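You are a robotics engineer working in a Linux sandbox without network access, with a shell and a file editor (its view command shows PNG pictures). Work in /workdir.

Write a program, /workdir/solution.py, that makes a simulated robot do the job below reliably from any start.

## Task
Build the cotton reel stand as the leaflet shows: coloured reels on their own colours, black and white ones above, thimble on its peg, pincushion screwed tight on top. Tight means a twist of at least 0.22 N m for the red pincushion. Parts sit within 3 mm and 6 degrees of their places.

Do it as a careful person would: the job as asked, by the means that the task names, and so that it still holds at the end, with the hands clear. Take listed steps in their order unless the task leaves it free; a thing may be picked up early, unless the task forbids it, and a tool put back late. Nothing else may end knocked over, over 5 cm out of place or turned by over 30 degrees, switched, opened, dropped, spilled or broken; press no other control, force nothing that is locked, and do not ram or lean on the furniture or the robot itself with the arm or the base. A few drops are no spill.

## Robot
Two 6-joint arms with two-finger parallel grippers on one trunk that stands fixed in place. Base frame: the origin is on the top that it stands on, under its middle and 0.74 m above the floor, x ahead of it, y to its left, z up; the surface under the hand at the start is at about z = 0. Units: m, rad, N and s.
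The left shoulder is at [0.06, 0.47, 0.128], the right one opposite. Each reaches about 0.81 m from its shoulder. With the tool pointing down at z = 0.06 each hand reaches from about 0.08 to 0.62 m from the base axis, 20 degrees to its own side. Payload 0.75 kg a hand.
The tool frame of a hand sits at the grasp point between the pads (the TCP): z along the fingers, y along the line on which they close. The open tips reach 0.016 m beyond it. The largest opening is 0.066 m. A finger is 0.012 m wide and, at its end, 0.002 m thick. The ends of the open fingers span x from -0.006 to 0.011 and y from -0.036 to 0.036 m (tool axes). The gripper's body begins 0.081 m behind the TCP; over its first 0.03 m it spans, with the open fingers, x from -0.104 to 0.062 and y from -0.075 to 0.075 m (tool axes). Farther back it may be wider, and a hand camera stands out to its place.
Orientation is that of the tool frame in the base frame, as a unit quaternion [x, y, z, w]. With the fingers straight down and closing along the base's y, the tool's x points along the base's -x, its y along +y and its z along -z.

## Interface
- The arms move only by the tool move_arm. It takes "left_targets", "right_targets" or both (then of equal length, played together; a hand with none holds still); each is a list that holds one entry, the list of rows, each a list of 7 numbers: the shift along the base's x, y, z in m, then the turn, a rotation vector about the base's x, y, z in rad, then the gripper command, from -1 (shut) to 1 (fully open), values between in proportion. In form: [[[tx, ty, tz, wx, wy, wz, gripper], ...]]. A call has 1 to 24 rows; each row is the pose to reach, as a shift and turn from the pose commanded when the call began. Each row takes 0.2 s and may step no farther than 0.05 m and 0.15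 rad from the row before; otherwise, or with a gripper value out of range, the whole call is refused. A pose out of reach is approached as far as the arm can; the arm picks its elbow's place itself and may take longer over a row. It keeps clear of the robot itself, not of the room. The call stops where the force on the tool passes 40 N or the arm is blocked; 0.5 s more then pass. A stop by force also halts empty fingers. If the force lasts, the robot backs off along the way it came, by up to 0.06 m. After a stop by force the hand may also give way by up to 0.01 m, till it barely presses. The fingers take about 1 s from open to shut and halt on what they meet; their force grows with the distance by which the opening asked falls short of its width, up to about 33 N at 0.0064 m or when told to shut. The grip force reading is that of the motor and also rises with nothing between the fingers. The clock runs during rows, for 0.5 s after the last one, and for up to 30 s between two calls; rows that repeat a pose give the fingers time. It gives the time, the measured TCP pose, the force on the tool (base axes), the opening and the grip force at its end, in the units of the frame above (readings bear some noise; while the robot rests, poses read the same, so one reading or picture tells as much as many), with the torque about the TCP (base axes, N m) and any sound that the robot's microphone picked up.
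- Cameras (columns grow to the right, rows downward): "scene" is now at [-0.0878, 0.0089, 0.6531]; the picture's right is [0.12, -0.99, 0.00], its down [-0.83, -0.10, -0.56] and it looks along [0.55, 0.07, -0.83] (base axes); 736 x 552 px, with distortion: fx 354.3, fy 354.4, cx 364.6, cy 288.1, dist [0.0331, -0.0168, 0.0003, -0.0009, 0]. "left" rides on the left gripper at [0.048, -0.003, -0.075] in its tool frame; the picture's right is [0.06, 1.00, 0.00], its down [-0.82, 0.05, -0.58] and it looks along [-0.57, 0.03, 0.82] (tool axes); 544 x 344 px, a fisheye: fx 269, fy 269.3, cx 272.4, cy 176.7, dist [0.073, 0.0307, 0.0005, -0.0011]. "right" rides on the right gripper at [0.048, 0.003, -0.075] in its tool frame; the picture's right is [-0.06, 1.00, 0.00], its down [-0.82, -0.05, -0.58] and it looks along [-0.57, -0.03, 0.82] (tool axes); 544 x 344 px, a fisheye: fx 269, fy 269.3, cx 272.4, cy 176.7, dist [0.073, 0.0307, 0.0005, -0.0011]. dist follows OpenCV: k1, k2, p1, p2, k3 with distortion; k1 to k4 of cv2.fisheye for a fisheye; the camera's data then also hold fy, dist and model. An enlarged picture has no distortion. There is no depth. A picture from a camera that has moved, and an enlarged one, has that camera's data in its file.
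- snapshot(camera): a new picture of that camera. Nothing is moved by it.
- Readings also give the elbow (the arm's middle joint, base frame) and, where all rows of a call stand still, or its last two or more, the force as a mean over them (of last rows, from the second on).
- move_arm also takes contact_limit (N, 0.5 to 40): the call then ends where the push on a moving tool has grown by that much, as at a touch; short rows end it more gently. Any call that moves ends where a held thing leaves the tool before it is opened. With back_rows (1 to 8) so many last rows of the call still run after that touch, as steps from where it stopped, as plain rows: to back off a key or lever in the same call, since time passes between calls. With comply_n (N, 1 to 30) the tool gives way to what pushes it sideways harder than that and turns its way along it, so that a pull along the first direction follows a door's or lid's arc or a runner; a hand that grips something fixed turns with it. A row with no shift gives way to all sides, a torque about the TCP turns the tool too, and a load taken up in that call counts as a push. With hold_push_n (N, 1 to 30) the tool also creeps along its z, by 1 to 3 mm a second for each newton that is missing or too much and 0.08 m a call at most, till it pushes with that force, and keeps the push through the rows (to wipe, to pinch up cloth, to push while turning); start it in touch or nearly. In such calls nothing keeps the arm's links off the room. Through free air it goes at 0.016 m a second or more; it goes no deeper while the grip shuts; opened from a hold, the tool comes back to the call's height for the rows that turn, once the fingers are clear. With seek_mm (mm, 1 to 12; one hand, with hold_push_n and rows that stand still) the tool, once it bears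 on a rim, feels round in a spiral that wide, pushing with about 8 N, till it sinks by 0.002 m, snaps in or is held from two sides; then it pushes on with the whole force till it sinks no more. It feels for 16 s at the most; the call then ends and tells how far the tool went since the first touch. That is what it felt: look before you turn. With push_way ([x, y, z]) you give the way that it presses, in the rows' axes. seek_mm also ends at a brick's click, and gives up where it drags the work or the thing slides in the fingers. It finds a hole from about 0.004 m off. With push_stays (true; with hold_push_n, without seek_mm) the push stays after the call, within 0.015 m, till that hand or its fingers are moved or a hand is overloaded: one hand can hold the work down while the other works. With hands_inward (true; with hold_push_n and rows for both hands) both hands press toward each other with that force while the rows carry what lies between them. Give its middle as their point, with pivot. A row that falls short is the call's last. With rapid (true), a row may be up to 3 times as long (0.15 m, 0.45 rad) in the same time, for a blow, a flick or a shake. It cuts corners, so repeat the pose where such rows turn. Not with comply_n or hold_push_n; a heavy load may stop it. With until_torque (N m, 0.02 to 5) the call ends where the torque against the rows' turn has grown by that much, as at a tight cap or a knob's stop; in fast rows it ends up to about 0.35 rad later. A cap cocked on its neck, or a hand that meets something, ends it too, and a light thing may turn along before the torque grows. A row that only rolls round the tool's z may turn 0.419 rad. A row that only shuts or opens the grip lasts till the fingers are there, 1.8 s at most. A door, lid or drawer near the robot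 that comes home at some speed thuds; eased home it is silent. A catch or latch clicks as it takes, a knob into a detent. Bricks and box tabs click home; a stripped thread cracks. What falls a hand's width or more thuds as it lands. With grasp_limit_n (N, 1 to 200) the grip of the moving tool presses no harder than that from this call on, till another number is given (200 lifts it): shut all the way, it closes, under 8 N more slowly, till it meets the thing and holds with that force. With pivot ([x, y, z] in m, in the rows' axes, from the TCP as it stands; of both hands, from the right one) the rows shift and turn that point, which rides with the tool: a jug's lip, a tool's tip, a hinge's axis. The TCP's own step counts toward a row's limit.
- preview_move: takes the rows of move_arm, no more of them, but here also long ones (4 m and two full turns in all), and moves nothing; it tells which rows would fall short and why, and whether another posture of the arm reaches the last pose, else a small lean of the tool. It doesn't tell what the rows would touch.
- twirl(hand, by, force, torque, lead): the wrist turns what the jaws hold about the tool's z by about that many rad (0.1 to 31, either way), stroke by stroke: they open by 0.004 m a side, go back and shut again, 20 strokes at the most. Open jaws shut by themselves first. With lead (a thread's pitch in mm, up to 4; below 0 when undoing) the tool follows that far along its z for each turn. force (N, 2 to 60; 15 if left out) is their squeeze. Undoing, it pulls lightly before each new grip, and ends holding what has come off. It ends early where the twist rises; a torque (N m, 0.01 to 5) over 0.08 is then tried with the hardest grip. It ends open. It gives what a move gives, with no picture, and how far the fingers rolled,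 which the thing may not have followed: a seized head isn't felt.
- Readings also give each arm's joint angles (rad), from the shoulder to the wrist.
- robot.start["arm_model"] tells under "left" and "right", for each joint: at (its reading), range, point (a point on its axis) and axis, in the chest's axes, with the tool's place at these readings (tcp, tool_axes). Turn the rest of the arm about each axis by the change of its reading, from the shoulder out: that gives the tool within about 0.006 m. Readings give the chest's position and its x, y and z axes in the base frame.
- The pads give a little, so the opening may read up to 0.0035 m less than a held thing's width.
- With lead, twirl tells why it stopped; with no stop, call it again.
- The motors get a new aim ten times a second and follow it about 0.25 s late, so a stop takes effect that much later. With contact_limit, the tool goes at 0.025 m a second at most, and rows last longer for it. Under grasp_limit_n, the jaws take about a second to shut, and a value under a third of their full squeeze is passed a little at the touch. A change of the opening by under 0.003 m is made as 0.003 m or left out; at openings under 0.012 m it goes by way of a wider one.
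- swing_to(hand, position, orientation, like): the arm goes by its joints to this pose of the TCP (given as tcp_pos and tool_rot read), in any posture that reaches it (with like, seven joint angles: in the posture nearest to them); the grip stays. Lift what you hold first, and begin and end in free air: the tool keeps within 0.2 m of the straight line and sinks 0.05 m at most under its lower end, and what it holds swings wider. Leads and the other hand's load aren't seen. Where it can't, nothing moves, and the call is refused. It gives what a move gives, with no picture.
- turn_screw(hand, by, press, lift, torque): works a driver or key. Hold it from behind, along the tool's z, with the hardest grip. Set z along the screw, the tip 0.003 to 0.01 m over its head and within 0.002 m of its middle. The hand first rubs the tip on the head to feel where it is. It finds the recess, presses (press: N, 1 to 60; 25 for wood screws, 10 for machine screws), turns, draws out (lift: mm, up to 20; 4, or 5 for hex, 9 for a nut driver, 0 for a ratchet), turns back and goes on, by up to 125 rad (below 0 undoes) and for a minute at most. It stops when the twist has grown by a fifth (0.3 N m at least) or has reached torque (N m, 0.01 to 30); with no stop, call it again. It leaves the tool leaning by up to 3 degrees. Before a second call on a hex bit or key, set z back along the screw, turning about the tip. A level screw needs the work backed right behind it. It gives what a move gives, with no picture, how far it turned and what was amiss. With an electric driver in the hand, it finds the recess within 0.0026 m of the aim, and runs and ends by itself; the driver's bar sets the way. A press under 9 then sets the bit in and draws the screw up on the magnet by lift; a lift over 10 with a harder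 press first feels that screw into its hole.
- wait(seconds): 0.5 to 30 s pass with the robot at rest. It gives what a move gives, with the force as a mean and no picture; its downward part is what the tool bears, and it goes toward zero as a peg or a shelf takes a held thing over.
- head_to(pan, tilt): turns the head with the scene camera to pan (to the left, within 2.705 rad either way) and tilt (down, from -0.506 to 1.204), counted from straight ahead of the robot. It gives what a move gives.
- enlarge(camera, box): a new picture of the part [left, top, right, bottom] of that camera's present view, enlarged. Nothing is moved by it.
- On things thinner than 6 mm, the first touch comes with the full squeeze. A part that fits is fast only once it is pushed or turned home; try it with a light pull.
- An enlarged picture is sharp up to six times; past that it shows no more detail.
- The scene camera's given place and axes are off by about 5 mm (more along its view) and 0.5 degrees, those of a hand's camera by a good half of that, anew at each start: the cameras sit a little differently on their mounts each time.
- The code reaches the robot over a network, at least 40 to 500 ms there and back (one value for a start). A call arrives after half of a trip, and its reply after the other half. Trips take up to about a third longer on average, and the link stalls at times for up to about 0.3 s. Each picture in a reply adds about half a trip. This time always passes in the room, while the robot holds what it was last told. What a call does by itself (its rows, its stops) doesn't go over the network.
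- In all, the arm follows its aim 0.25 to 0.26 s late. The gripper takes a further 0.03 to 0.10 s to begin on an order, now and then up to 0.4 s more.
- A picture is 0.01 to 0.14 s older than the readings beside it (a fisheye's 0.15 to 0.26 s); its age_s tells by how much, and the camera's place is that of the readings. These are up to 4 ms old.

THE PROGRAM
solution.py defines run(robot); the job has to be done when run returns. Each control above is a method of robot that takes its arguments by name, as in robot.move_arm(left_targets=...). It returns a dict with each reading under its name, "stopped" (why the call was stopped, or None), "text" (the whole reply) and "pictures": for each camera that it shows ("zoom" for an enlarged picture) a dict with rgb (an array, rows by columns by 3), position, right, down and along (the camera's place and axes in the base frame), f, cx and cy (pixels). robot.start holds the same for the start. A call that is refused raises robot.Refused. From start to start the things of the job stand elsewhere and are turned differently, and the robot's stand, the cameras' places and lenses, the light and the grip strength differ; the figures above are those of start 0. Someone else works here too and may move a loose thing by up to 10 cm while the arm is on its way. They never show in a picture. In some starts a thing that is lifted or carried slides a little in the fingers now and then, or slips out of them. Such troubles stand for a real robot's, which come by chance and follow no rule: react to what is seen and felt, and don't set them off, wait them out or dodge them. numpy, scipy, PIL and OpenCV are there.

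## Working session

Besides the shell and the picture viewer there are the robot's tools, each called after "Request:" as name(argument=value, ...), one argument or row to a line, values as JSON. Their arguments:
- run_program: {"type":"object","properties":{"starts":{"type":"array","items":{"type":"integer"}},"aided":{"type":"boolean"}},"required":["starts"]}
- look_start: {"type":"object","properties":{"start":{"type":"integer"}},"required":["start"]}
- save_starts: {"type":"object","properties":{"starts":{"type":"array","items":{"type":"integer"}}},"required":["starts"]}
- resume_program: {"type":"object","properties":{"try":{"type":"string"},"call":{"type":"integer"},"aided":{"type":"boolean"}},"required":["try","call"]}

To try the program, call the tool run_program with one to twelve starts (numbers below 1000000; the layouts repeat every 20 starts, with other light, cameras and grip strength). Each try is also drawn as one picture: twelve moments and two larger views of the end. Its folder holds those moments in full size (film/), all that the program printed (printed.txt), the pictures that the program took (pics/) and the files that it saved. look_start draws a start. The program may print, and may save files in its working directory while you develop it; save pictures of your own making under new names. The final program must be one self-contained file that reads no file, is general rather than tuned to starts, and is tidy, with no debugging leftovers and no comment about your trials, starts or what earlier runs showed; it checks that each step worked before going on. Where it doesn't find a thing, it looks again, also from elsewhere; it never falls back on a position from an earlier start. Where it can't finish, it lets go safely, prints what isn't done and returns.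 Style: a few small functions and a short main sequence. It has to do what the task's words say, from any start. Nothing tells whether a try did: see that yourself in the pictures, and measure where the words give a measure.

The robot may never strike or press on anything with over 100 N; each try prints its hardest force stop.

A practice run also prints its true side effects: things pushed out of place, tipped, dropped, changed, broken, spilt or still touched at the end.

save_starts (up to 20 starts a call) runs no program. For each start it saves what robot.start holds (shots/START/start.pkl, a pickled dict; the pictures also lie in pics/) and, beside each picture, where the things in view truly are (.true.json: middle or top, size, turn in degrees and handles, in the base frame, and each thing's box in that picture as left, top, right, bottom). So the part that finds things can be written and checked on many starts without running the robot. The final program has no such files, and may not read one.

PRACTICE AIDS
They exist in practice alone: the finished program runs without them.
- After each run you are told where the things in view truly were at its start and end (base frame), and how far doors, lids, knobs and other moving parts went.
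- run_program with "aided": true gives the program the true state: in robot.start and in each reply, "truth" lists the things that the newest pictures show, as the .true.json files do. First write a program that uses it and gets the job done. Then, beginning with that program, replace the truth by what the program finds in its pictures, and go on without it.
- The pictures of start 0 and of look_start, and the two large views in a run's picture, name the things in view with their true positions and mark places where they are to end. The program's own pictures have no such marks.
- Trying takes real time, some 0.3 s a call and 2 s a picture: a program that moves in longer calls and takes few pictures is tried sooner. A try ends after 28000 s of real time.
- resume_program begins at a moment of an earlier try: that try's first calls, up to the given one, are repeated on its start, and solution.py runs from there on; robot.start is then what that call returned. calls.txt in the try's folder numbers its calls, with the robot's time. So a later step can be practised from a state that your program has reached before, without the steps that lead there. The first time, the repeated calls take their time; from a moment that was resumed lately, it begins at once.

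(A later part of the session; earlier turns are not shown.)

```bash
cd /workdir && cat dev/job.py
```

```text
from cell import *


# ---------------------------------------------------------------- handling the parts

HOVER, SQUEEZE = 0.015, 25
PITCHES = [20, 10, 0, 28, 36, 44, 50, -15, -36, -44, 70, 90, -90, 135, -135]


def sight(cell, arm, thing, reach):
    """Find a thing again with the hand's camera."""
    view, before = arm.look(), thing.pose
    spin = 0.05 if thing.kind.square else 1e-4 if before[2, 2] > 0.9 else 0.15
    lift = 0.001 if before[2, 3] < 0.02 else 0.002
    thing.pose, score, _ = locate(view, thing.kind, before, [0.005, 0.005, lift, 0.005, 0.005, spin], reach, cell.things(thing))
    log('sight', thing.kind.name, arm.hand, score, mm(gap(thing.pose, before)), keep('sight ' + thing.kind.name, view, [(thing.kind, thing.pose, cell.things(thing))])) # dev
    if score < 0.22:
        raise Trouble(f'the {thing.kind.name} is not where it was')


def close_on(arm, thing, goal, squeeze=SQUEEZE):
    """Bring the open fingers exactly to their goal and shut them. Gives the thing's pose in the tool frame."""
    kind = thing.kind
    arm.line(goal)
    arm.settle(goal, kind.pad, 0.0015)
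    arm.grip(0, grasp_limit_n=squeeze)
    log('  at', mm(gap(arm.tool(), goal)), 'width', arm.width * 1e3, arm.reply[arm.hand + '_finger_force']) # dev
    if abs(arm.width + 0.002 - kind.width) > 0.005:
        raise Trouble(f'the {kind.name} was not gripped')
    held = inverse(arm.tool()) @ thing.pose
    return pose([0, -apply(held, UP * kind.grip)[1], 0]) @ held


def pick(cell, arm, thing, pitch):
    """Take a part from the table."""
    kind, held = thing.kind, holding(thing.kind, np.radians(pitch))
    log('pick', kind.name, arm.hand, pitch) # dev
    thing.pose = best_turn(arm, kind, thing.pose, held, cell.posts())[1]
    arm.opening = min(kind.width + ROOM_TO_GRIP, WIDEST)
    cell.travel(arm, backed_off(thing.pose @ inverse(held)))
    sight(cell, arm, thing, 0.012)
    goal = thing.pose @ inverse(held)
    for distance in (0.02, 0.006):
        arm.line(backed_off(goal, distance))
    arm.load = Thing(kind, close_on(arm, thing, goal))
    cell.loose.remove(thing)
    arm.line(backed_off(goal))


def check_load(cell, arm, view):
    """See how the part sits in the fingers. Says whether it has slid or tipped by much."""
    load, eye, back = arm.load, view.eye, inverse(arm.tool())
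    view.eye, blockers = back @ eye, [Thing(base.kind, back @ base.pose) for base in cell.bases.values()]
    T, score, _ = locate(view, load.kind, load.pose, [0.0015, 0.001, 0.0015, 0.02, 0.03, 0.02], 0.003, blockers)
    firm = score # dev
    if score < 0.58:
        guesses = [pose(load.kind.pad + UP * slide, [0, tip, 0]) @ pose(-load.kind.pad) @ load.pose
                   for tip in np.linspace(-0.52, 0.52, 9) for slide in (0, 0.008, 0.016)]
        fits = [locate(view, load.kind, guess, [0.005, 0.001, 0.005, 0.03, 0.1, 0.03], 0.008, blockers) for guess in guesses]
        T, score, _ = max([(T, score + 0.08, None), *fits], key=lambda fit: fit[1])
    view.eye, change = eye, gap(T, load.pose)
    log('  load', firm, score, mm(change), 'w', arm.width * 1e3, keep('load ' + load.kind.name, view, [(load.kind, arm.tool() @ T, list(cell.bases.values()))]) if firm < 0.35 else '') # dev
    if score < 0.28:
        return False
    load.pose = T
    return np.linalg.norm(change[:3]) > 0.005 or np.linalg.norm(change[3:]) > 0.09


def aim_at(cell, arm, step, view):
    """The step's seat as it lies from the hand, found in the same picture as the held part."""
    base = cell.bases[step.base]
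    blockers = [Thing(arm.load.kind, arm.held()), *cell.things(base)]
    spread = [0.001, 0.001, 0.0007, 0.003, 0.003, 0.07 if step.base is TIER else 0.01]
    T, score, _ = locate(view, base.kind, base.pose, spread, 0.002, blockers)
    log('  stand', score, mm(gap(T @ step.seat, cell.seat(step))), keep('put ' + step.kind.name, view, [(step.kind, blockers[0].pose, []), (base.kind, T, blockers)])) # dev
    if score < 0.25:
        return cell.seat(step)
    if step.base is TIER:
        base.pose = nudged(base.pose, gap(T, base.pose) * [0, 0, 0, 0, 0, 1])
    return flat(T @ step.seat)


def height_over(arm, place):
    return arm.held()[2, 3] - place[2, 3]


def line_up(arm, place, height):
    """Bring the held part's underside to just above this height over the place."""
    goal = place @ inverse(arm.load.pose)
    for more in (0.009, 0.004):
        arm.line(raised(goal, height + more))
    arm.settle(raised(goal, height), arm.load.pose[:3, 3], 0.0007)
    log('  over', mm(gap(arm.held(), raised(place, height)))) # dev


def slide_down(cell, arm, place, rise):
    """Lower the held part along its peg, stage by stage. Says whether it got to its seat."""
    goal = place @ inverse(arm.load.pose)
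    for height in np.linspace(rise, -0.001, int(rise / 0.024) + 2)[1:]:
        arm.line(raised(goal, height), 0.005, free=False)
        log('  down', mm(gap(arm.held(), raised(place, height))), np.array(arm.reply[arm.hand + '_force'])) # dev
        if height_over(arm, place) > height + 0.01:
            return False
    if height_over(arm, place) > 0.0015:
        arm.line(raised(goal, -0.003 - height_over(arm, place)), 0.005, free=False)
    check_load(cell, arm, arm.look())
    log('  seat', mm(gap(arm.held(), place))) # dev
    return height_over(arm, place) < min(0.004, rise / 2) and np.linalg.norm(gap(arm.held(), place)[:2]) < 0.007


def put_on(cell, arm, step):
    """Bring the held part over its peg and lower it onto its seat."""
    for attempt in range(8):
        place = best_turn(arm, step.kind, cell.seat(step), arm.load.pose, cell.posts(), max(step.rise + HOVER, 0.035))[1]
        if place is None:
            raise Trouble(f'the {step.kind.name} is held askew')
        turn = inverse(cell.seat(step)) @ place
        cell.travel(arm, raised(place @ inverse(arm.load.pose), step.rise + HOVER))
        cell.watch_stand(arm)
        view = arm.look()
        if check_load(cell, arm, view):
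            continue
        place = aim_at(cell, arm, step, view) @ turn
        feel = pose(turned(UP * 2.4 * attempt)[0] * 0.0012 * (attempt > 2))
        line_up(arm, feel @ place, step.rise)
        if slide_down(cell, arm, feel @ place, step.rise):
            return place
        arm.line(raised(arm.tool(), step.rise + HOVER - height_over(arm, place)), 0.01, free=False)
    raise Trouble(f'the {step.kind.name} does not go on')


def let_go(cell, arm, kind, place):
    """Open the fingers as far as there is room and lift them off the part. Gives the pose in which it stays."""
    openings = [min(kind.width + more, WIDEST) for more in (0.024, 0.018, 0.013, ROOM_TO_LET_GO)]
    arm.load = None
    arm.grip(next((w for w in openings if clearance(arm.body(arm.joints, hand_spheres(w)), cell.posts()) > 0.003), openings[-1]))
    arm.line(raised(arm.tool(), 0.033), 0.01)
    view = arm.look()
    spread = [0.003, 0.003, 0.0015, 0.01, 0.01, 0.05 if kind.square or place[2, 2] < 0.9 else 1e-3]
    T, score, _ = locate(view, kind, place, spread, 0.005, cell.things())
    log('  check', score, mm(gap(T, place)), 'open', arm.opening * 1e3, keep('check ' + kind.name, view, [(kind, T, cell.things())])) # dev
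    if score < 0.2:
        raise Trouble(f'the {kind.name} did not stay')
    return T


def put_down(cell, arm, rests):
    """Put the held part on the table, in the first of these poses that the hand can bring it to."""
    kind = arm.load.kind
    for _ in range(3):
        places = (best_turn(arm, kind, rest, arm.load.pose, cell.posts(), 0.05)[1] for rest in rests)
        place = next((place for place in places if place is not None), None)
        if place is None:
            raise Trouble(f'there is no room to put the {kind.name} down')
        cell.travel(arm, raised(place @ inverse(arm.load.pose), 0.035))
        if not check_load(cell, arm, arm.look()):
            break
    line_up(arm, place, 0.002)
    arm.line(raised(place @ inverse(arm.load.pose), -0.002), 0.005, free=False)
    log('  put down', mm(gap(arm.held(), place))) # dev
    cell.loose.append(Thing(kind, nudged(place, gap(let_go(cell, arm, kind, place), place) * [1, 1, 0, 0, 0, 1])))
    cell.withdraw(arm)


def next_move(cell, step):
    """The part to take next, its grip, and where to put it down if it can't go straight to its seat."""
    kind = step.kind
    pitches = PITCHES[:6]
    takings = {thing: grips(cell.arms, kind, thing.pose, cell.posts(), PITCHES) for thing in cell.loose if thing.kind is kind}
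    if not takings:
        raise Trouble(f'no {kind.name} was found')
    ways = {grip: (merit, None) for grip, merit in grips(cell.arms, kind, cell.seat(step), cell.posts(), pitches, max(step.rise + HOVER, 0.035)).items()}
    stops = None
    for _ in range(4):
        moves = [(merits[grip] + ways[grip][0], thing, grip) for thing, merits in takings.items() for grip in merits if grip in ways]
        if moves:
            _, thing, grip = max(moves, key=lambda move: move[0])
            return thing, grip, ways[grip][1]
        stops = stops or [(rest, grips(cell.arms, kind, rest, cell.posts(), PITCHES)) for rest in cell.free_rests(kind)]
        further = [(merits[grip] + merits[onward] + ways[onward][0], grip, rest) for rest, merits in stops
                   for onward in merits if onward in ways for grip in merits]
        ways = {grip: (merit, rest) for merit, grip, rest in sorted(further, key=lambda way: way[0])} | ways
    raise Trouble(f'the {kind.name} cannot be brought to its place')


def fetch(cell, step):
    """Get the step's part into a hand that can put it on, by way of free spots if need be."""
    for _ in range(6):
        thing, (arm, pitch), rest = next_move(cell, step)
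        pick(cell, arm, thing, pitch)
        if rest is None:
            return arm
        put_down(cell, arm, [rest])
    raise Trouble(f'the {step.kind.name} does not get into the right hand')


# ---------------------------------------------------------------- screwing the pincushion down

STROKE_STEP, TIGHT = 0.11, 0.38


def screwed(T, axis, angle):
    """Pose T turned clockwise about the upright line through a point."""
    return pose(axis, -UP * angle) @ pose(-axis) @ T


def turning_room(cell, arm, T, sense):
    """How far the hand can turn about the rod from pose T; sense 1 is clockwise."""
    spheres, posts, angle = hand_spheres(WIDEST), cell.posts(cell.bases.get(CUSHION)), 0
    while angle < 2.5:
        q = arm.posture(screwed(raised(T, 0.005), cell.stand.pose[:3, 3], sense * (angle + 1.5 * STROKE_STEP)))
        if not arm.allows(q) or clearance(arm.body(q, spheres), posts) < 0.005:
            break
        angle += STROKE_STEP
    return angle


def circle(arm, T, axis, first, last, **options):
    """Take the hand round an upright axis, between two angles from pose T. Says whether it got there."""
    angles = np.linspace(first, last, int(abs(last - first) / STROKE_STEP) + 2)[1:]
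    return arm.follow([arm.joints_for(screwed(T, axis, angle)) for angle in angles], **options)


def stroke(arm, held, angle):
    """Turn the gripped pincushion, bearing down a little. Says whether it ran freely."""
    start = arm.tool() @ held # dev
    done = circle(arm, raised(arm.tool(), -0.001), (arm.tool() @ held)[:3, 3], 0, angle, free=False, until_torque=0.1)
    log('  stroke', angle, done, mm(gap(arm.tool() @ held, start)), 'twist', arm.twist(), 'F', np.array(arm.reply[arm.hand + '_force']), 'w', arm.width * 1e3) # dev
    return done


def tighten(arm, held, room):
    """Creep on till the wrist bears the full twist. Says whether it came to that."""
    start = arm.tool()
    for angle in np.arange(0.04, min(room, 0.9), 0.035):
        arm.follow([arm.joints_for(screwed(start, (start @ held)[:3, 3], angle))], free=False)
        log('  creep', angle, arm.twist(), mm(gap(arm.tool(), start)), 'w', arm.width * 1e3) # dev
        if arm.twist() > TIGHT and arm.send([arm.aim]) and arm.twist() > TIGHT - 0.04:
            arm.follow([arm.joints], free=False)
            return True
    return False


def go_back(arm, place, held, angle):
    """Open the fingers and take them round the pincushion, to this angle from their middle pose."""
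    middle = raised(place @ inverse(held), 0.002)
    arm.grip(WIDEST)
    circle(arm, middle, place[:3, 3], -gap(arm.tool(), middle)[5], angle)


def best_stroke(cell):
    """The arm, grip and middle pose for long strokes with an upright hand, and how far they reach either way."""
    strokes, cushion = [], cell.bases[CUSHION]
    for arm in cell.arms:
        for pitch in np.radians([0, 5, 10, 15, 20, 25, 32]):
            held = holding(CUSHION, pitch)
            place = best_turn(arm, CUSHION, cushion.pose, held, cell.posts(cushion), 0.035)[1]
            if place is not None:
                back, on = (turning_room(cell, arm, place @ inverse(held), sense) for sense in (-1, 1))
                strokes.append((min(back + on, 3) - 3 * pitch, arm, held, place, back, on))
    if not strokes:
        raise Trouble('no hand can turn the pincushion')
    return max(strokes, key=lambda option: option[0])[1:]


def screw_down(cell):
    """Turn the pincushion stroke by stroke till it sits on the washer and is tight."""
    cushion, snug = cell.bases[CUSHION], False
    arm, held, cushion.pose, back, on = best_stroke(cell)
    log('screw', arm.hand, np.degrees(np.arccos(-held[2, 2])), back, on) # dev
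    arm.opening = WIDEST
    cell.travel(arm, raised(cushion.pose @ inverse(held), 0.035))
    sight(cell, arm, cushion, 0.012)
    arm.line(raised(cushion.pose @ inverse(held), 0.002))
    go_back(arm, cushion.pose, held, -back)
    for _ in range(int(45 / (back + on + 0.1)) + 6):
        sight(cell, arm, cushion, 0.006)
        cushion.pose = flat(cushion.pose)
        log('  height', cushion.pose[2, 3] * 1e3) # dev
        start = screwed(cushion.pose @ inverse(held), cushion.pose[:3, 3], -back)
        gripped = close_on(arm, cushion, start, 200 if snug else SQUEEZE)
        tight = snug and tighten(arm, gripped, back + on)
        snug = not snug and not stroke(arm, gripped, back + on)
        go_back(arm, cushion.pose, held, 0 if tight else -back)
        if tight:
            arm.line(raised(arm.tool(), 0.033), 0.01)
            return
    raise Trouble('the pincushion does not get tight')


# ---------------------------------------------------------------- the job

def fit_part(cell, step):
    """Put a step's part on its seat and see that it stays there."""
    for thing in cell.loose:
        if thing.kind is step.kind and np.linalg.norm(gap(thing.pose, cell.seat(step))[:3]) < 0.006:
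            log('it is on its seat already') # dev
            cell.loose.remove(thing)
            return cell.add(step, thing.pose)
    arm = fetch(cell, step)
    place = put_on(cell, arm, step)
    if step.kind is CUSHION:
        save_state(cell, 18) # dev
        held, arm.load = arm.load.pose, None
        stroke(arm, held, turning_room(cell, arm, arm.tool(), 1))
        go_back(arm, place, held, 0)
    T = let_go(cell, arm, step.kind, place)
    if np.linalg.norm(T[:3, 3] - place[:3, 3]) > 0.006:
        raise Trouble(f'the {step.kind.name} is off its seat')
    cell.add(step, T)
    cell.withdraw(arm)


def start_afresh(cell):
    """Empty the hands and look where everything is."""
    for arm in cell.arms:
        if arm.parked and not arm.load:
            continue
        arm.send([arm.aim])
        if arm.load and arm.width < arm.load.kind.width - 0.008:
            arm.load = None
        if not arm.load and arm.opening == 0:
            arm.grip(arm.width + ROOM_TO_GRIP)
        cell.withdraw(arm)
    cell.survey()
    for arm in cell.arms:
        if arm.load:
            put_down(cell, arm, cell.free_rests(arm.load.kind))


def persist(cell, action, *arguments):
    """Do something, starting afresh whenever it goes wrong."""
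    for attempt in range(8):
        try:
            if attempt:
                start_afresh(cell)
            return action(cell, *arguments)
        except (Trouble, cell.robot.Refused) as trouble:
            log('TROUBLE', trouble, 'call', cell.robot.n) # dev
            save_state(cell, 100 * (attempt + 1) + len(STEPS) - len(cell.steps)) # dev
            if attempt == 7:
                raise


def run(robot):
    robot = Counted(robot) # dev
    cell = Cell(robot)
    try:
        persist(cell, Cell.survey)
        for arm in cell.arms:
            persist(cell, Cell.calibrate, arm)
        while cell.steps:
            save_state(cell, len(STEPS) - len(cell.steps)) # dev
            step = cell.steps[0]
            persist(cell, lambda cell: step in cell.steps and fit_part(cell, step))
        save_state(cell, 19) # dev
        persist(cell, screw_down)
        print('The stand is built and the pincushion is tight.')
    except (Trouble, robot.Refused) as trouble:
        print(f'Not done, as {trouble}:', ', '.join([step.kind.name for step in cell.steps] + ['tightening']))
    try:
        start_afresh(cell)
    except (Trouble, robot.Refused) as trouble:
        print(f'The hands may not be clear, as {trouble}.')
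```

Request:
run_program(
  starts=[0,3,12,14,15,18,19,1,2,4,5,6],
)

```text
start 0: the program ran to its end; ended at 1166 s after 669 calls; force stops 0; side effects: none; picture: runs/020_start0/film.png
truly, at the start (base frame, m): reel stand foot middle [0.391, 0.033, 0.087], turned -102.0 degrees; red cotton reel middle [0.508, 0.268, 0.021], turned 13.0 degrees; orange cotton reel middle [0.145, -0.08, 0.021], turned -51.0 degrees; yellow cotton reel middle [0.291, 0.26, 0.021], turned -156.0 degrees; green cotton reel middle [0.289, 0.413, 0.021], turned -131.0 degrees; teal cotton reel middle [0.358, -0.214, 0.021], turned -87.0 degrees; blue cotton reel middle [0.463, 0.389, 0.021], turned 77.0 degrees; purple cotton reel middle [0.366, 0.406, 0.021], turned -116.0 degrees; pink cotton reel middle [0.202, 0.334, 0.021], turned -28.0 degrees; white cotton reel middle [0.407, -0.233, 0.021], turned -88.0 degrees; black cotton reel middle [0.371, 0.342, 0.021], turned -131.0 degrees; white cotton reel middle [0.149, 0.254, 0.021], turned -8.0 degrees; black cotton reel middle [0.626, 0.316, 0.021], turned 108.0 degrees; silver thimble middle [0.457, 0.258, 0.012], turned 74.0 degrees; long turned pillar middle [0.466, -0.192, 0.034], turned -172.0 degrees; round tier middle [0.159, -0.286, 0.02], turned -8.0 degrees
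truly, at the end (base frame, m): reel stand foot middle [0.389, 0.036, 0.087], turned -101.0 degrees; red cotton reel middle [0.335, 0.047, 0.043], turned -3.0 degrees; orange cotton reel middle [0.346, -0.01, 0.043], turned -78.0 degrees; yellow cotton reel middle [0.392, -0.04, 0.043], turned -122.0 degrees; green cotton reel middle [0.448, -0.031, 0.043], turned 153.0 degrees; teal cotton reel middle [0.48, 0.017, 0.043], turned -66.0 degrees; blue cotton reel middle [0.47, 0.074, 0.043], turned 21.0 degrees; purple cotton reel middle [0.421, 0.105, 0.043], turned -148.0 degrees; pink cotton reel middle [0.366, 0.094, 0.043], turned 5.0 degrees; white cotton reel middle [0.377, 0.012, 0.121], turned -65.0 degrees; black cotton reel middle [0.428, 0.001, 0.121], turned -168.0 degrees; white cotton reel middle [0.439, 0.053, 0.121], turned -51.0 degrees; black cotton reel middle [0.387, 0.064, 0.121], turned 98.0 degrees; silver thimble middle [0.29, 0.055, 0.034], turned 48.0 degrees; long turned pillar middle [0.408, 0.032, 0.056], turned -166.0 degrees; round tier middle [0.408, 0.032, 0.11], turned 78.0 degrees
The stand is built and the pincushion is tight.

start 3: the program ran to its end; ended at 1358 s after 679 calls; force stops 0; side effects: none; picture: runs/020_start3/film.png
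truly, at the start (base frame, m): reel stand foot middle [0.306, 0.0, 0.087], turned -90.0 degrees; red cotton reel middle [0.281, 0.175, 0.021], turned -171.0 degrees; orange cotton reel middle [0.364, -0.142, 0.021], turned -3.0 degrees; yellow cotton reel middle [0.422, 0.317, 0.021], turned 108.0 degrees; green cotton reel middle [0.312, 0.374, 0.021], turned -179.0 degrees; teal cotton reel middle [0.462, -0.118, 0.021], turned -52.0 degrees; blue cotton reel middle [0.131, -0.072, 0.021], turned 144.0 degrees; purple cotton reel middle [0.237, 0.403, 0.021], turned 77.0 degrees; pink cotton reel middle [0.107, 0.165, 0.021], turned -46.0 degrees; white cotton reel middle [0.478, 0.103, 0.021], turned -116.0 degrees; black cotton reel middle [0.196, 0.131, 0.021], turned 95.0 degrees; white cotton reel middle [0.107, 0.223, 0.021], turned -172.0 degrees; black cotton reel middle [0.111, 0.328, 0.021], turned 24.0 degrees; silver thimble middle [0.383, 0.164, 0.012], turned 108.0 degrees; long turned pillar middle [0.465, -0.317, 0.034], turned 87.0 degrees; round tier middle [0.182, -0.312, 0.02], turned -94.0 degrees
truly, at the end (base frame, m): reel stand foot middle [0.298, 0.001, 0.087], turned -94.0 degrees; red cotton reel middle [0.244, 0.006, 0.043], turned 172.0 degrees; orange cotton reel middle [0.262, -0.049, 0.043], turned 8.0 degrees; yellow cotton reel middle [0.312, -0.074, 0.043], turned 139.0 degrees; green cotton reel middle [0.366, -0.057, 0.043], turned -136.0 degrees; teal cotton reel middle [0.392, -0.006, 0.043], turned -4.0 degrees; blue cotton reel middle [0.373, 0.049, 0.043], turned 170.0 degrees; purple cotton reel middle [0.323, 0.074, 0.043], turned 59.0 degrees; pink cotton reel middle [0.269, 0.057, 0.043], turned -30.0 degrees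; white cotton reel middle [0.347, 0.024, 0.121], turned 178.0 degrees; black cotton reel middle [0.343, -0.028, 0.121], turned 123.0 degrees; white cotton reel middle [0.29, -0.024, 0.121], turned 127.0 degrees; black cotton reel middle [0.295, 0.029, 0.121], turned -116.0 degrees; silver thimble middle [0.198, 0.008, 0.034], turned 74.0 degrees; long turned pillar middle [0.318, -0.001, 0.056], turned 130.0 degrees; round tier middle [0.318, 0.0, 0.11], turned -95.0 degrees
The stand is built and the pincushion is tight.

start 12: the program ran to its end; ended at 591 s after 361 calls; force stops 0; side effects: none; picture: runs/020_start12/film.png
truly, at the start (base frame, m): reel stand foot middle [0.359, -0.05, 0.087], turned -91.0 degrees; red cotton reel middle [0.193, -0.031, 0.021], turned 106.0 degrees; orange cotton reel middle [0.217, -0.324, 0.021], turned 169.0 degrees; yellow cotton reel middle [0.128, -0.053, 0.021], turned -11.0 degrees; green cotton reel middle [0.449, 0.298, 0.021], turned -85.0 degrees; teal cotton reel middle [0.343, 0.105, 0.021], turned 51.0 degrees; blue cotton reel middle [0.519, 0.166, 0.021], turned -61.0 degrees; purple cotton reel middle [0.411, 0.085, 0.021], turned 175.0 degrees; pink cotton reel middle [0.249, 0.202, 0.021], turned -166.0 degrees; white cotton reel middle [0.502, -0.296, 0.021], turned 8.0 degrees; black cotton reel middle [0.124, 0.084, 0.021], turned 155.0 degrees; white cotton reel middle [0.333, 0.206, 0.021], turned -31.0 degrees; black cotton reel middle [0.507, 0.11, 0.021], turned 10.0 degrees; silver thimble middle [0.239, 0.131, 0.012], turned -67.0 degrees; long turned pillar middle [0.478, -0.191, 0.034], turned -129.0 degrees; round tier middle [0.369, -0.259, 0.02], turned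 174.0 degrees
truly, at the end (base frame, m): reel stand foot middle [0.359, -0.05, 0.087], turned -91.0 degrees; red cotton reel middle [0.193, -0.031, 0.021], turned 106.0 degrees; orange cotton reel middle [0.217, -0.324, 0.021], turned 169.0 degrees; yellow cotton reel middle [0.378, -0.123, 0.043], turned -39.0 degrees; green cotton reel middle [0.43, -0.103, 0.043], turned -154.0 degrees; teal cotton reel middle [0.452, -0.05, 0.043], turned 105.0 degrees; blue cotton reel middle [0.43, 0.003, 0.043], turned -99.0 degrees; purple cotton reel middle [0.379, 0.025, 0.043], turned 158.0 degrees; pink cotton reel middle [0.348, -0.025, 0.037], turned -150.0 degrees; white cotton reel middle [0.502, -0.296, 0.021], turned 8.0 degrees; black cotton reel middle [0.124, 0.084, 0.021], turned 155.0 degrees; white cotton reel middle [0.333, 0.206, 0.021], turned -31.0 degrees; black cotton reel middle [0.507, 0.11, 0.021], turned 10.0 degrees; silver thimble middle [0.258, -0.048, 0.034], turned -80.0 degrees; long turned pillar middle [0.378, -0.051, 0.056], turned -88.0 degrees; round tier middle [0.369, -0.259, 0.02], turned 174.0 degrees
Not done, as no pink reel was found: pink reel, red reel, orange reel, tier, short pillar, black reel, white reel, black reel, white reel, washer, pincushion, tightening

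start 14: the program ran to its end; ended at 1218 s after 571 calls; force stops 0; side effects: none; picture: runs/020_start14/film.png
truly, at the start (base frame, m): reel stand foot middle [0.306, -0.1, 0.087], turned -90.0 degrees; red cotton reel middle [0.205, 0.053, 0.021], turned -65.0 degrees; orange cotton reel middle [0.131, -0.035, 0.021], turned -90.0 degrees; yellow cotton reel middle [0.221, 0.254, 0.021], turned -113.0 degrees; green cotton reel middle [0.435, 0.053, 0.021], turned 52.0 degrees; teal cotton reel middle [0.35, -0.261, 0.021], turned 106.0 degrees; blue cotton reel middle [0.339, 0.073, 0.021], turned -41.0 degrees; purple cotton reel middle [0.469, -0.005, 0.021], turned 12.0 degrees; pink cotton reel middle [0.433, 0.292, 0.021], turned 169.0 degrees; white cotton reel middle [0.471, -0.114, 0.021], turned 51.0 degrees; black cotton reel middle [0.247, 0.189, 0.021], turned -152.0 degrees; white cotton reel middle [0.545, 0.175, 0.021], turned 86.0 degrees; black cotton reel middle [0.255, 0.12, 0.021], turned -123.0 degrees; silver thimble middle [0.409, 0.149, 0.012], turned -90.0 degrees; long turned pillar middle [0.454, -0.317, 0.034], turned 34.0 degrees; round tier middle [0.325, -0.377, 0.02], turned -169.0 degrees
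truly, at the end (base frame, m): reel stand foot middle [0.306, -0.105, 0.087], turned -93.0 degrees; red cotton reel middle [0.251, -0.103, 0.043], turned -86.0 degrees; orange cotton reel middle [0.27, -0.156, 0.043], turned -109.0 degrees; yellow cotton reel middle [0.321, -0.18, 0.043], turned -162.0 degrees; green cotton reel middle [0.375, -0.161, 0.043], turned 39.0 degrees; teal cotton reel middle [0.399, -0.111, 0.043], turned 176.0 degrees; blue cotton reel middle [0.381, -0.057, 0.043], turned -44.0 degrees; purple cotton reel middle [0.329, -0.033, 0.043], turned -4.0 degrees; pink cotton reel middle [0.276, -0.051, 0.043], turned 135.0 degrees; white cotton reel middle [0.298, -0.131, 0.121], turned 60.0 degrees; black cotton reel middle [0.301, -0.078, 0.121], turned -155.0 degrees; white cotton reel middle [0.354, -0.082, 0.121], turned -32.0 degrees; black cotton reel middle [0.35, -0.134, 0.121], turned -96.0 degrees; silver thimble middle [0.206, -0.101, 0.034], turned -123.0 degrees; long turned pillar middle [0.325, -0.105, 0.056], turned 72.0 degrees; round tier middle [0.326, -0.106, 0.11], turned -94.0 degrees
The stand is built and the pincushion is tight.

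start 15: the program ran to its end; ended at 1058 s after 551 calls; force stops 0; side effects: none; picture: runs/020_start15/film.png
truly, at the start (base frame, m): reel stand foot middle [0.308, -0.126, 0.087], turned -84.0 degrees; red cotton reel middle [0.366, 0.154, 0.021], turned 125.0 degrees; orange cotton reel middle [0.385, -0.278, 0.021], turned -179.0 degrees; yellow cotton reel middle [0.426, 0.062, 0.021], turned -80.0 degrees; green cotton reel middle [0.424, 0.261, 0.021], turned 70.0 degrees; teal cotton reel middle [0.25, -0.513, 0.021], turned -16.0 degrees; blue cotton reel middle [0.475, -0.187, 0.021], turned -59.0 degrees; purple cotton reel middle [0.515, 0.234, 0.021], turned -165.0 degrees; pink cotton reel middle [0.307, 0.115, 0.021], turned -28.0 degrees; white cotton reel middle [0.555, -0.355, 0.021], turned -99.0 degrees; black cotton reel middle [0.091, -0.028, 0.021], turned 28.0 degrees; white cotton reel middle [0.168, 0.123, 0.021], turned -139.0 degrees; black cotton reel middle [0.145, 0.18, 0.021], turned -89.0 degrees; silver thimble middle [0.471, -0.068, 0.012], turned -52.0 degrees; long turned pillar middle [0.353, -0.393, 0.034], turned 30.0 degrees; round tier middle [0.217, -0.357, 0.02], turned 1.0 degrees
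truly, at the end (base frame, m): reel stand foot middle [0.308, -0.13, 0.087], turned -86.0 degrees; red cotton reel middle [0.254, -0.133, 0.043], turned 153.0 degrees; orange cotton reel middle [0.279, -0.185, 0.043], turned -164.0 degrees; yellow cotton reel middle [0.333, -0.203, 0.043], turned -93.0 degrees; green cotton reel middle [0.384, -0.177, 0.043], turned 46.0 degrees; teal cotton reel middle [0.401, -0.124, 0.043], turned 34.0 degrees; blue cotton reel middle [0.375, -0.073, 0.043], turned -145.0 degrees; purple cotton reel middle [0.323, -0.056, 0.043], turned 161.0 degrees; pink cotton reel middle [0.272, -0.079, 0.043], turned -38.0 degrees; white cotton reel middle [0.301, -0.155, 0.121], turned 44.0 degrees; black cotton reel middle [0.354, -0.155, 0.121], turned 45.0 degrees; white cotton reel middle [0.355, -0.102, 0.121], turned 39.0 degrees; black cotton reel middle [0.302, -0.102, 0.121], turned -116.0 degrees; silver thimble middle [0.208, -0.137, 0.034], turned -36.0 degrees; long turned pillar middle [0.327, -0.129, 0.056], turned 51.0 degrees; round tier middle [0.328, -0.129, 0.11], turned 90.0 degrees
The stand is built and the pincushion is tight.

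start 18: the program ran to its end; ended at 1058 s after 569 calls; force stops 0; side effects: none; picture: runs/020_start18/film.png
truly, at the start (base frame, m): reel stand foot middle [0.363, -0.066, 0.087], turned 91.0 degrees; red cotton reel middle [0.311, 0.131, 0.021], turned 93.0 degrees; orange cotton reel middle [0.199, -0.124, 0.021], turned 173.0 degrees; yellow cotton reel middle [0.292, 0.076, 0.021], turned -54.0 degrees; green cotton reel middle [0.437, 0.093, 0.021], turned 34.0 degrees; teal cotton reel middle [0.222, -0.245, 0.021], turned -162.0 degrees; blue cotton reel middle [0.259, 0.163, 0.021], turned 23.0 degrees; purple cotton reel middle [0.507, 0.138, 0.021], turned -153.0 degrees; pink cotton reel middle [0.572, 0.226, 0.021], turned -104.0 degrees; white cotton reel middle [0.49, -0.384, 0.021], turned 159.0 degrees; black cotton reel middle [0.116, -0.005, 0.021], turned 177.0 degrees; white cotton reel middle [0.534, 0.035, 0.021], turned -72.0 degrees; black cotton reel middle [0.177, 0.132, 0.021], turned 118.0 degrees; silver thimble middle [0.25, 0.372, 0.012], turned 154.0 degrees; long turned pillar middle [0.092, -0.255, 0.034], turned -128.0 degrees; round tier middle [0.353, -0.275, 0.02], turned -21.0 degrees
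truly, at the end (base frame, m): reel stand foot middle [0.363, -0.069, 0.087], turned 90.0 degrees; red cotton reel middle [0.417, -0.07, 0.043], turned 107.0 degrees; orange cotton reel middle [0.396, -0.016, 0.043], turned -170.0 degrees; yellow cotton reel middle [0.344, 0.005, 0.043], turned -39.0 degrees; green cotton reel middle [0.292, -0.017, 0.043], turned 14.0 degrees; teal cotton reel middle [0.269, -0.069, 0.043], turned -156.0 degrees; blue cotton reel middle [0.291, -0.121, 0.043], turned 23.0 degrees; purple cotton reel middle [0.343, -0.144, 0.043], turned 147.0 degrees; pink cotton reel middle [0.395, -0.121, 0.043], turned -156.0 degrees; white cotton reel middle [0.32, -0.097, 0.121], turned -153.0 degrees; black cotton reel middle [0.372, -0.094, 0.121], turned -149.0 degrees; white cotton reel middle [0.368, -0.041, 0.121], turned -137.0 degrees; black cotton reel middle [0.315, -0.044, 0.121], turned 137.0 degrees; silver thimble middle [0.464, -0.07, 0.034], turned -85.0 degrees; long turned pillar middle [0.344, -0.069, 0.056], turned -82.0 degrees; round tier middle [0.344, -0.069, 0.11], turned 4.0 degrees
The stand is built and the pincushion is tight.

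start 19: the program ran to its end; ended at 613 s after 371 calls; force stops 0; side effects: reel tier is still touched; picture: runs/020_start19/film.png
truly, at the start (base frame, m): reel stand foot middle [0.259, 0.074, 0.087], turned -88.0 degrees; red cotton reel middle [0.049, 0.138, 0.021], turned 72.0 degrees; orange cotton reel middle [0.092, -0.023, 0.021], turned -34.0 degrees; yellow cotton reel middle [0.415, 0.22, 0.021], turned -161.0 degrees; green cotton reel middle [0.414, 0.114, 0.021], turned -96.0 degrees; teal cotton reel middle [0.415, -0.227, 0.021], turned 175.0 degrees; blue cotton reel middle [0.424, -0.03, 0.021], turned -74.0 degrees; purple cotton reel middle [0.232, 0.327, 0.021], turned 156.0 degrees; pink cotton reel middle [0.251, 0.423, 0.021], turned -89.0 degrees; white cotton reel middle [0.368, -0.2, 0.021], turned 90.0 degrees; black cotton reel middle [0.078, 0.227, 0.021], turned 116.0 degrees; white cotton reel middle [0.203, 0.255, 0.021], turned 94.0 degrees; black cotton reel middle [0.311, 0.291, 0.021], turned -42.0 degrees; silver thimble middle [0.15, 0.25, 0.012], turned 87.0 degrees; long turned pillar middle [0.397, -0.33, 0.034], turned 159.0 degrees; round tier middle [0.007, -0.162, 0.02], turned 82.0 degrees
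truly, at the end (base frame, m): reel stand foot middle [0.259, 0.074, 0.087], turned -88.0 degrees; red cotton reel middle [0.204, 0.073, 0.043], turned 88.0 degrees; orange cotton reel middle [0.227, 0.021, 0.043], turned -65.0 degrees; yellow cotton reel middle [0.28, 0.001, 0.043], turned -97.0 degrees; green cotton reel middle [0.332, 0.023, 0.043], turned -20.0 degrees; teal cotton reel middle [0.352, 0.078, 0.043], turned -164.0 degrees; blue cotton reel middle [0.328, 0.129, 0.043], turned -72.0 degrees; purple cotton reel middle [0.275, 0.149, 0.043], turned 144.0 degrees; pink cotton reel middle [0.224, 0.126, 0.043], turned -147.0 degrees; white cotton reel middle [0.368, -0.2, 0.021], turned 90.0 degrees; black cotton reel middle [0.078, 0.227, 0.021], turned 116.0 degrees; white cotton reel middle [0.203, 0.255, 0.021], turned 94.0 degrees; black cotton reel middle [0.311, 0.291, 0.021], turned -42.0 degrees; silver thimble middle [0.158, 0.072, 0.034], turned 92.0 degrees; long turned pillar middle [0.278, 0.074, 0.056], turned -154.0 degrees; round tier middle [0.106, -0.059, 0.025], turned 119.0 degrees
Not done, as the right arm fell short: tier, short pillar, black reel, white reel, black reel, white reel, washer, pincushion, tightening
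The hands may not be clear, as the right arm fell short.

start 1: the program ran to its end; ended at 458 s after 321 calls; force stops 0; side effects: none; picture: runs/020_start1/film.png
truly, at the start (base frame, m): reel stand foot middle [0.311, -0.041, 0.087], turned -87.0 degrees; red cotton reel middle [0.086, 0.125, 0.021], turned -49.0 degrees; orange cotton reel middle [0.384, -0.37, 0.021], turned 165.0 degrees; yellow cotton reel middle [0.14, -0.023, 0.021], turned -56.0 degrees; green cotton reel middle [0.116, 0.2, 0.021], turned -12.0 degrees; teal cotton reel middle [0.434, -0.217, 0.021], turned -78.0 degrees; blue cotton reel middle [0.479, -0.099, 0.021], turned -42.0 degrees; purple cotton reel middle [0.328, 0.262, 0.021], turned 74.0 degrees; pink cotton reel middle [0.334, 0.156, 0.021], turned 26.0 degrees; white cotton reel middle [0.395, -0.282, 0.021], turned 136.0 degrees; black cotton reel middle [0.148, 0.053, 0.021], turned -64.0 degrees; white cotton reel middle [0.188, 0.28, 0.021], turned 18.0 degrees; black cotton reel middle [0.442, 0.228, 0.021], turned -167.0 degrees; silver thimble middle [0.194, 0.233, 0.012], turned 12.0 degrees; long turned pillar middle [0.477, 0.056, 0.034], turned -179.0 degrees; round tier middle [0.2, -0.32, 0.02], turned 22.0 degrees
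truly, at the end (base frame, m): reel stand foot middle [0.311, -0.041, 0.087], turned -87.0 degrees; red cotton reel middle [0.086, 0.125, 0.021], turned -49.0 degrees; orange cotton reel middle [0.384, -0.37, 0.021], turned 165.0 degrees; yellow cotton reel middle [0.14, -0.023, 0.021], turned -56.0 degrees; green cotton reel middle [0.116, 0.2, 0.021], turned -12.0 degrees; teal cotton reel middle [0.434, -0.217, 0.021], turned -78.0 degrees; blue cotton reel middle [0.479, -0.099, 0.021], turned -42.0 degrees; purple cotton reel middle [0.328, 0.262, 0.021], turned 74.0 degrees; pink cotton reel middle [0.334, 0.156, 0.021], turned 26.0 degrees; white cotton reel middle [0.395, -0.282, 0.021], turned 136.0 degrees; white cotton reel middle [0.188, 0.28, 0.021], turned 18.0 degrees; black cotton reel middle [0.442, 0.228, 0.021], turned -167.0 degrees; silver thimble middle [0.096, -0.119, 0.012], turned -15.0 degrees; long turned pillar middle [0.477, 0.056, 0.034], turned -179.0 degrees; round tier middle [0.2, -0.32, 0.02], turned 22.0 degrees; short turned pillar middle [0.419, -0.438, 0.02], turned 60.0 degrees
Not done, as the stand is not where it was: thimble, long pillar, yellow reel, green reel, teal reel, blue reel, purple reel, pink reel, red reel, orange reel, tier, short pillar, black reel, white reel, black reel, white reel, washer, pincushion, tightening

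start 2: the program ran to its end; ended at 1379 s after 693 calls; force stops 0; side effects: none; picture: runs/020_start2/film.png
truly, at the start (base frame, m): reel stand foot middle [0.346, 0.005, 0.087], turned 7.0 degrees; red cotton reel middle [0.592, 0.328, 0.021], turned 7.0 degrees; orange cotton reel middle [0.127, -0.17, 0.021], turned 154.0 degrees; yellow cotton reel middle [0.49, 0.13, 0.021], turned -1.0 degrees; green cotton reel middle [0.252, 0.347, 0.021], turned -109.0 degrees; teal cotton reel middle [0.464, -0.298, 0.021], turned -110.0 degrees; blue cotton reel middle [0.199, 0.118, 0.021], turned 24.0 degrees; purple cotton reel middle [0.43, 0.311, 0.021], turned 84.0 degrees; pink cotton reel middle [0.186, 0.219, 0.021], turned -171.0 degrees; white cotton reel middle [0.523, -0.331, 0.021], turned 64.0 degrees; black cotton reel middle [0.373, 0.304, 0.021], turned -128.0 degrees; white cotton reel middle [0.417, 0.207, 0.021], turned -114.0 degrees; black cotton reel middle [0.496, -0.041, 0.021], turned -166.0 degrees; silver thimble middle [0.303, 0.266, 0.012], turned -94.0 degrees; long turned pillar middle [0.584, -0.36, 0.034], turned -15.0 degrees; round tier middle [0.319, -0.415, 0.02], turned -7.0 degrees
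truly, at the end (base frame, m): reel stand foot middle [0.285, -0.071, 0.087], turned 7.0 degrees; red cotton reel middle [0.291, -0.125, 0.043], turned -164.0 degrees; orange cotton reel middle [0.34, -0.097, 0.043], turned 139.0 degrees; yellow cotton reel middle [0.356, -0.041, 0.043], turned -65.0 degrees; green cotton reel middle [0.327, 0.008, 0.043], turned -124.0 degrees; teal cotton reel middle [0.274, 0.022, 0.043], turned -118.0 degrees; blue cotton reel middle [0.225, -0.006, 0.043], turned -12.0 degrees; purple cotton reel middle [0.21, -0.061, 0.043], turned 36.0 degrees; pink cotton reel middle [0.236, -0.109, 0.043], turned -131.0 degrees; white cotton reel middle [0.311, -0.076, 0.121], turned 180.0 degrees; black cotton reel middle [0.307, -0.023, 0.121], turned 151.0 degrees; white cotton reel middle [0.255, -0.026, 0.121], turned -144.0 degrees; black cotton reel middle [0.257, -0.079, 0.121], turned -150.0 degrees; silver thimble middle [0.299, -0.171, 0.034], turned -110.0 degrees; long turned pillar middle [0.282, -0.051, 0.056], turned 35.0 degrees; round tier middle [0.283, -0.051, 0.11], turned 93.0 degrees
The stand is built and the pincushion is tight.

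start 4: the program ran to its end; ended at 1294 s after 691 calls; force stops 0; side effects: none; picture: runs/020_start4/film.png
truly, at the start (base frame, m): reel stand foot middle [0.368, -0.047, 0.087], turned -90.0 degrees; red cotton reel middle [0.408, 0.15, 0.021], turned -19.0 degrees; orange cotton reel middle [0.41, -0.31, 0.021], turned 127.0 degrees; yellow cotton reel middle [0.178, -0.207, 0.021], turned -26.0 degrees; green cotton reel middle [0.324, 0.261, 0.021], turned -42.0 degrees; teal cotton reel middle [0.522, -0.113, 0.021], turned -10.0 degrees; blue cotton reel middle [0.102, 0.178, 0.021], turned -111.0 degrees; purple cotton reel middle [0.096, 0.07, 0.021], turned 169.0 degrees; pink cotton reel middle [0.525, 0.28, 0.021], turned 96.0 degrees; white cotton reel middle [0.418, -0.233, 0.021], turned -22.0 degrees; black cotton reel middle [0.184, 0.241, 0.021], turned 0.0 degrees; white cotton reel middle [0.265, 0.325, 0.021], turned 57.0 degrees; black cotton reel middle [0.387, 0.237, 0.021], turned -149.0 degrees; silver thimble middle [0.102, -0.005, 0.012], turned 172.0 degrees; long turned pillar middle [0.474, -0.329, 0.034], turned 154.0 degrees; round tier middle [0.278, -0.436, 0.02], turned -51.0 degrees
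truly, at the end (base frame, m): reel stand foot middle [0.366, -0.051, 0.087], turned -91.0 degrees; red cotton reel middle [0.311, -0.05, 0.043], turned -23.0 degrees; orange cotton reel middle [0.332, -0.103, 0.043], turned 156.0 degrees; yellow cotton reel middle [0.384, -0.125, 0.043], turned -40.0 degrees; green cotton reel middle [0.437, -0.105, 0.043], turned -87.0 degrees; teal cotton reel middle [0.46, -0.053, 0.043], turned 65.0 degrees; blue cotton reel middle [0.439, 0.001, 0.043], turned -83.0 degrees; purple cotton reel middle [0.387, 0.022, 0.043], turned -170.0 degrees; pink cotton reel middle [0.334, 0.003, 0.043], turned 64.0 degrees; white cotton reel middle [0.36, -0.078, 0.121], turned 10.0 degrees; black cotton reel middle [0.412, -0.076, 0.121], turned 44.0 degrees; white cotton reel middle [0.411, -0.023, 0.121], turned 1.0 degrees; black cotton reel middle [0.359, -0.024, 0.121], turned -166.0 degrees; silver thimble middle [0.266, -0.049, 0.034], turned -157.0 degrees; long turned pillar middle [0.386, -0.051, 0.056], turned -174.0 degrees; round tier middle [0.386, -0.051, 0.11], turned 1.0 degrees
The stand is built and the pincushion is tight.

start 5: the program ran to its end; ended at 1007 s after 576 calls; force stops 0; side effects: none; picture: runs/020_start5/film.png
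truly, at the start (base frame, m): reel stand foot middle [0.356, 0.05, 0.087], turned -90.0 degrees; red cotton reel middle [0.511, 0.086, 0.021], turned 16.0 degrees; orange cotton reel middle [0.142, -0.124, 0.021], turned 170.0 degrees; yellow cotton reel middle [0.293, 0.428, 0.021], turned -39.0 degrees; green cotton reel middle [0.387, 0.195, 0.021], turned 128.0 degrees; teal cotton reel middle [0.41, -0.125, 0.021], turned 54.0 degrees; blue cotton reel middle [0.576, 0.395, 0.021], turned 144.0 degrees; purple cotton reel middle [0.442, 0.365, 0.021], turned 87.0 degrees; pink cotton reel middle [0.284, 0.223, 0.021], turned -69.0 degrees; white cotton reel middle [0.374, -0.35, 0.021], turned -176.0 degrees; black cotton reel middle [0.368, 0.292, 0.021], turned 132.0 degrees; white cotton reel middle [0.48, 0.224, 0.021], turned -113.0 degrees; black cotton reel middle [0.217, 0.351, 0.021], turned -68.0 degrees; silver thimble middle [0.504, 0.279, 0.012], turned -66.0 degrees; long turned pillar middle [0.094, 0.025, 0.034], turned 25.0 degrees; round tier middle [0.25, -0.251, 0.02], turned 168.0 degrees
truly, at the end (base frame, m): reel stand foot middle [0.352, 0.051, 0.087], turned -92.0 degrees; red cotton reel middle [0.298, 0.054, 0.043], turned -4.0 degrees; orange cotton reel middle [0.318, 0.001, 0.043], turned 165.0 degrees; yellow cotton reel middle [0.37, -0.024, 0.043], turned -87.0 degrees; green cotton reel middle [0.423, -0.004, 0.043], turned 102.0 degrees; teal cotton reel middle [0.446, 0.049, 0.043], turned 13.0 degrees; blue cotton reel middle [0.425, 0.101, 0.043], turned 97.0 degrees; purple cotton reel middle [0.373, 0.125, 0.043], turned 62.0 degrees; pink cotton reel middle [0.321, 0.105, 0.043], turned -91.0 degrees; white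 cotton reel middle [0.345, 0.026, 0.121], turned -133.0 degrees; black cotton reel middle [0.396, 0.024, 0.121], turned 115.0 degrees; white cotton reel middle [0.4, 0.075, 0.121], turned 177.0 degrees; black cotton reel middle [0.346, 0.078, 0.121], turned -74.0 degrees; silver thimble middle [0.252, 0.053, 0.034], turned -98.0 degrees; long turned pillar middle [0.371, 0.051, 0.056], turned 50.0 degrees; round tier middle [0.372, 0.05, 0.11], turned 177.0 degrees
The stand is built and the pincushion is tight.

start 6: the program ran to its end; ended at 1216 s after 569 calls; force stops 0; side effects: none; picture: runs/020_start6/film.png
truly, at the start (base frame, m): reel stand foot middle [0.333, -0.024, 0.087], turned -82.0 degrees; red cotton reel middle [0.471, 0.383, 0.021], turned 108.0 degrees; orange cotton reel middle [0.1, 0.033, 0.021], turned 42.0 degrees; yellow cotton reel middle [0.062, 0.324, 0.021], turned -141.0 degrees; green cotton reel middle [0.319, 0.163, 0.021], turned 145.0 degrees; teal cotton reel middle [0.284, -0.224, 0.021], turned 22.0 degrees; blue cotton reel middle [0.115, 0.094, 0.021], turned -151.0 degrees; purple cotton reel middle [0.22, 0.268, 0.021], turned 22.0 degrees; pink cotton reel middle [0.152, 0.207, 0.021], turned -121.0 degrees; white cotton reel middle [0.365, -0.455, 0.021], turned 134.0 degrees; black cotton reel middle [0.468, 0.24, 0.021], turned 104.0 degrees; white cotton reel middle [0.282, 0.253, 0.021], turned -90.0 degrees; black cotton reel middle [0.367, 0.316, 0.021], turned -109.0 degrees; silver thimble middle [0.281, 0.307, 0.012], turned -18.0 degrees; long turned pillar middle [0.11, -0.117, 0.034], turned 166.0 degrees; round tier middle [0.093, -0.283, 0.02], turned -103.0 degrees
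truly, at the end (base frame, m): reel stand foot middle [0.326, -0.025, 0.087], turned -79.0 degrees; red cotton reel middle [0.273, -0.036, 0.043], turned 44.0 degrees; orange cotton reel middle [0.304, -0.082, 0.043], turned -16.0 degrees; yellow cotton reel middle [0.359, -0.093, 0.043], turned 167.0 degrees; green cotton reel middle [0.408, -0.061, 0.043], turned 132.0 degrees; teal cotton reel middle [0.417, -0.006, 0.043], turned 81.0 degrees; blue cotton reel middle [0.386, 0.042, 0.043], turned -121.0 degrees; purple cotton reel middle [0.331, 0.053, 0.043], turned 23.0 degrees; pink cotton reel middle [0.284, 0.019, 0.043], turned -85.0 degrees; white cotton reel middle [0.327, -0.053, 0.121], turned -157.0 degrees; black cotton reel middle [0.378, -0.039, 0.121], turned 113.0 degrees; white cotton reel middle [0.364, 0.012, 0.121], turned -131.0 degrees; black cotton reel middle [0.314, -0.002, 0.121], turned -125.0 degrees; silver thimble middle [0.227, -0.045, 0.034], turned -48.0 degrees; long turned pillar middle [0.345, -0.021, 0.056], turned 148.0 degrees; round tier middle [0.346, -0.021, 0.11], turned -75.0 degrees
The stand is built and the pincushion is tight.
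The hands may not be clear, as the right arm fell short.
```

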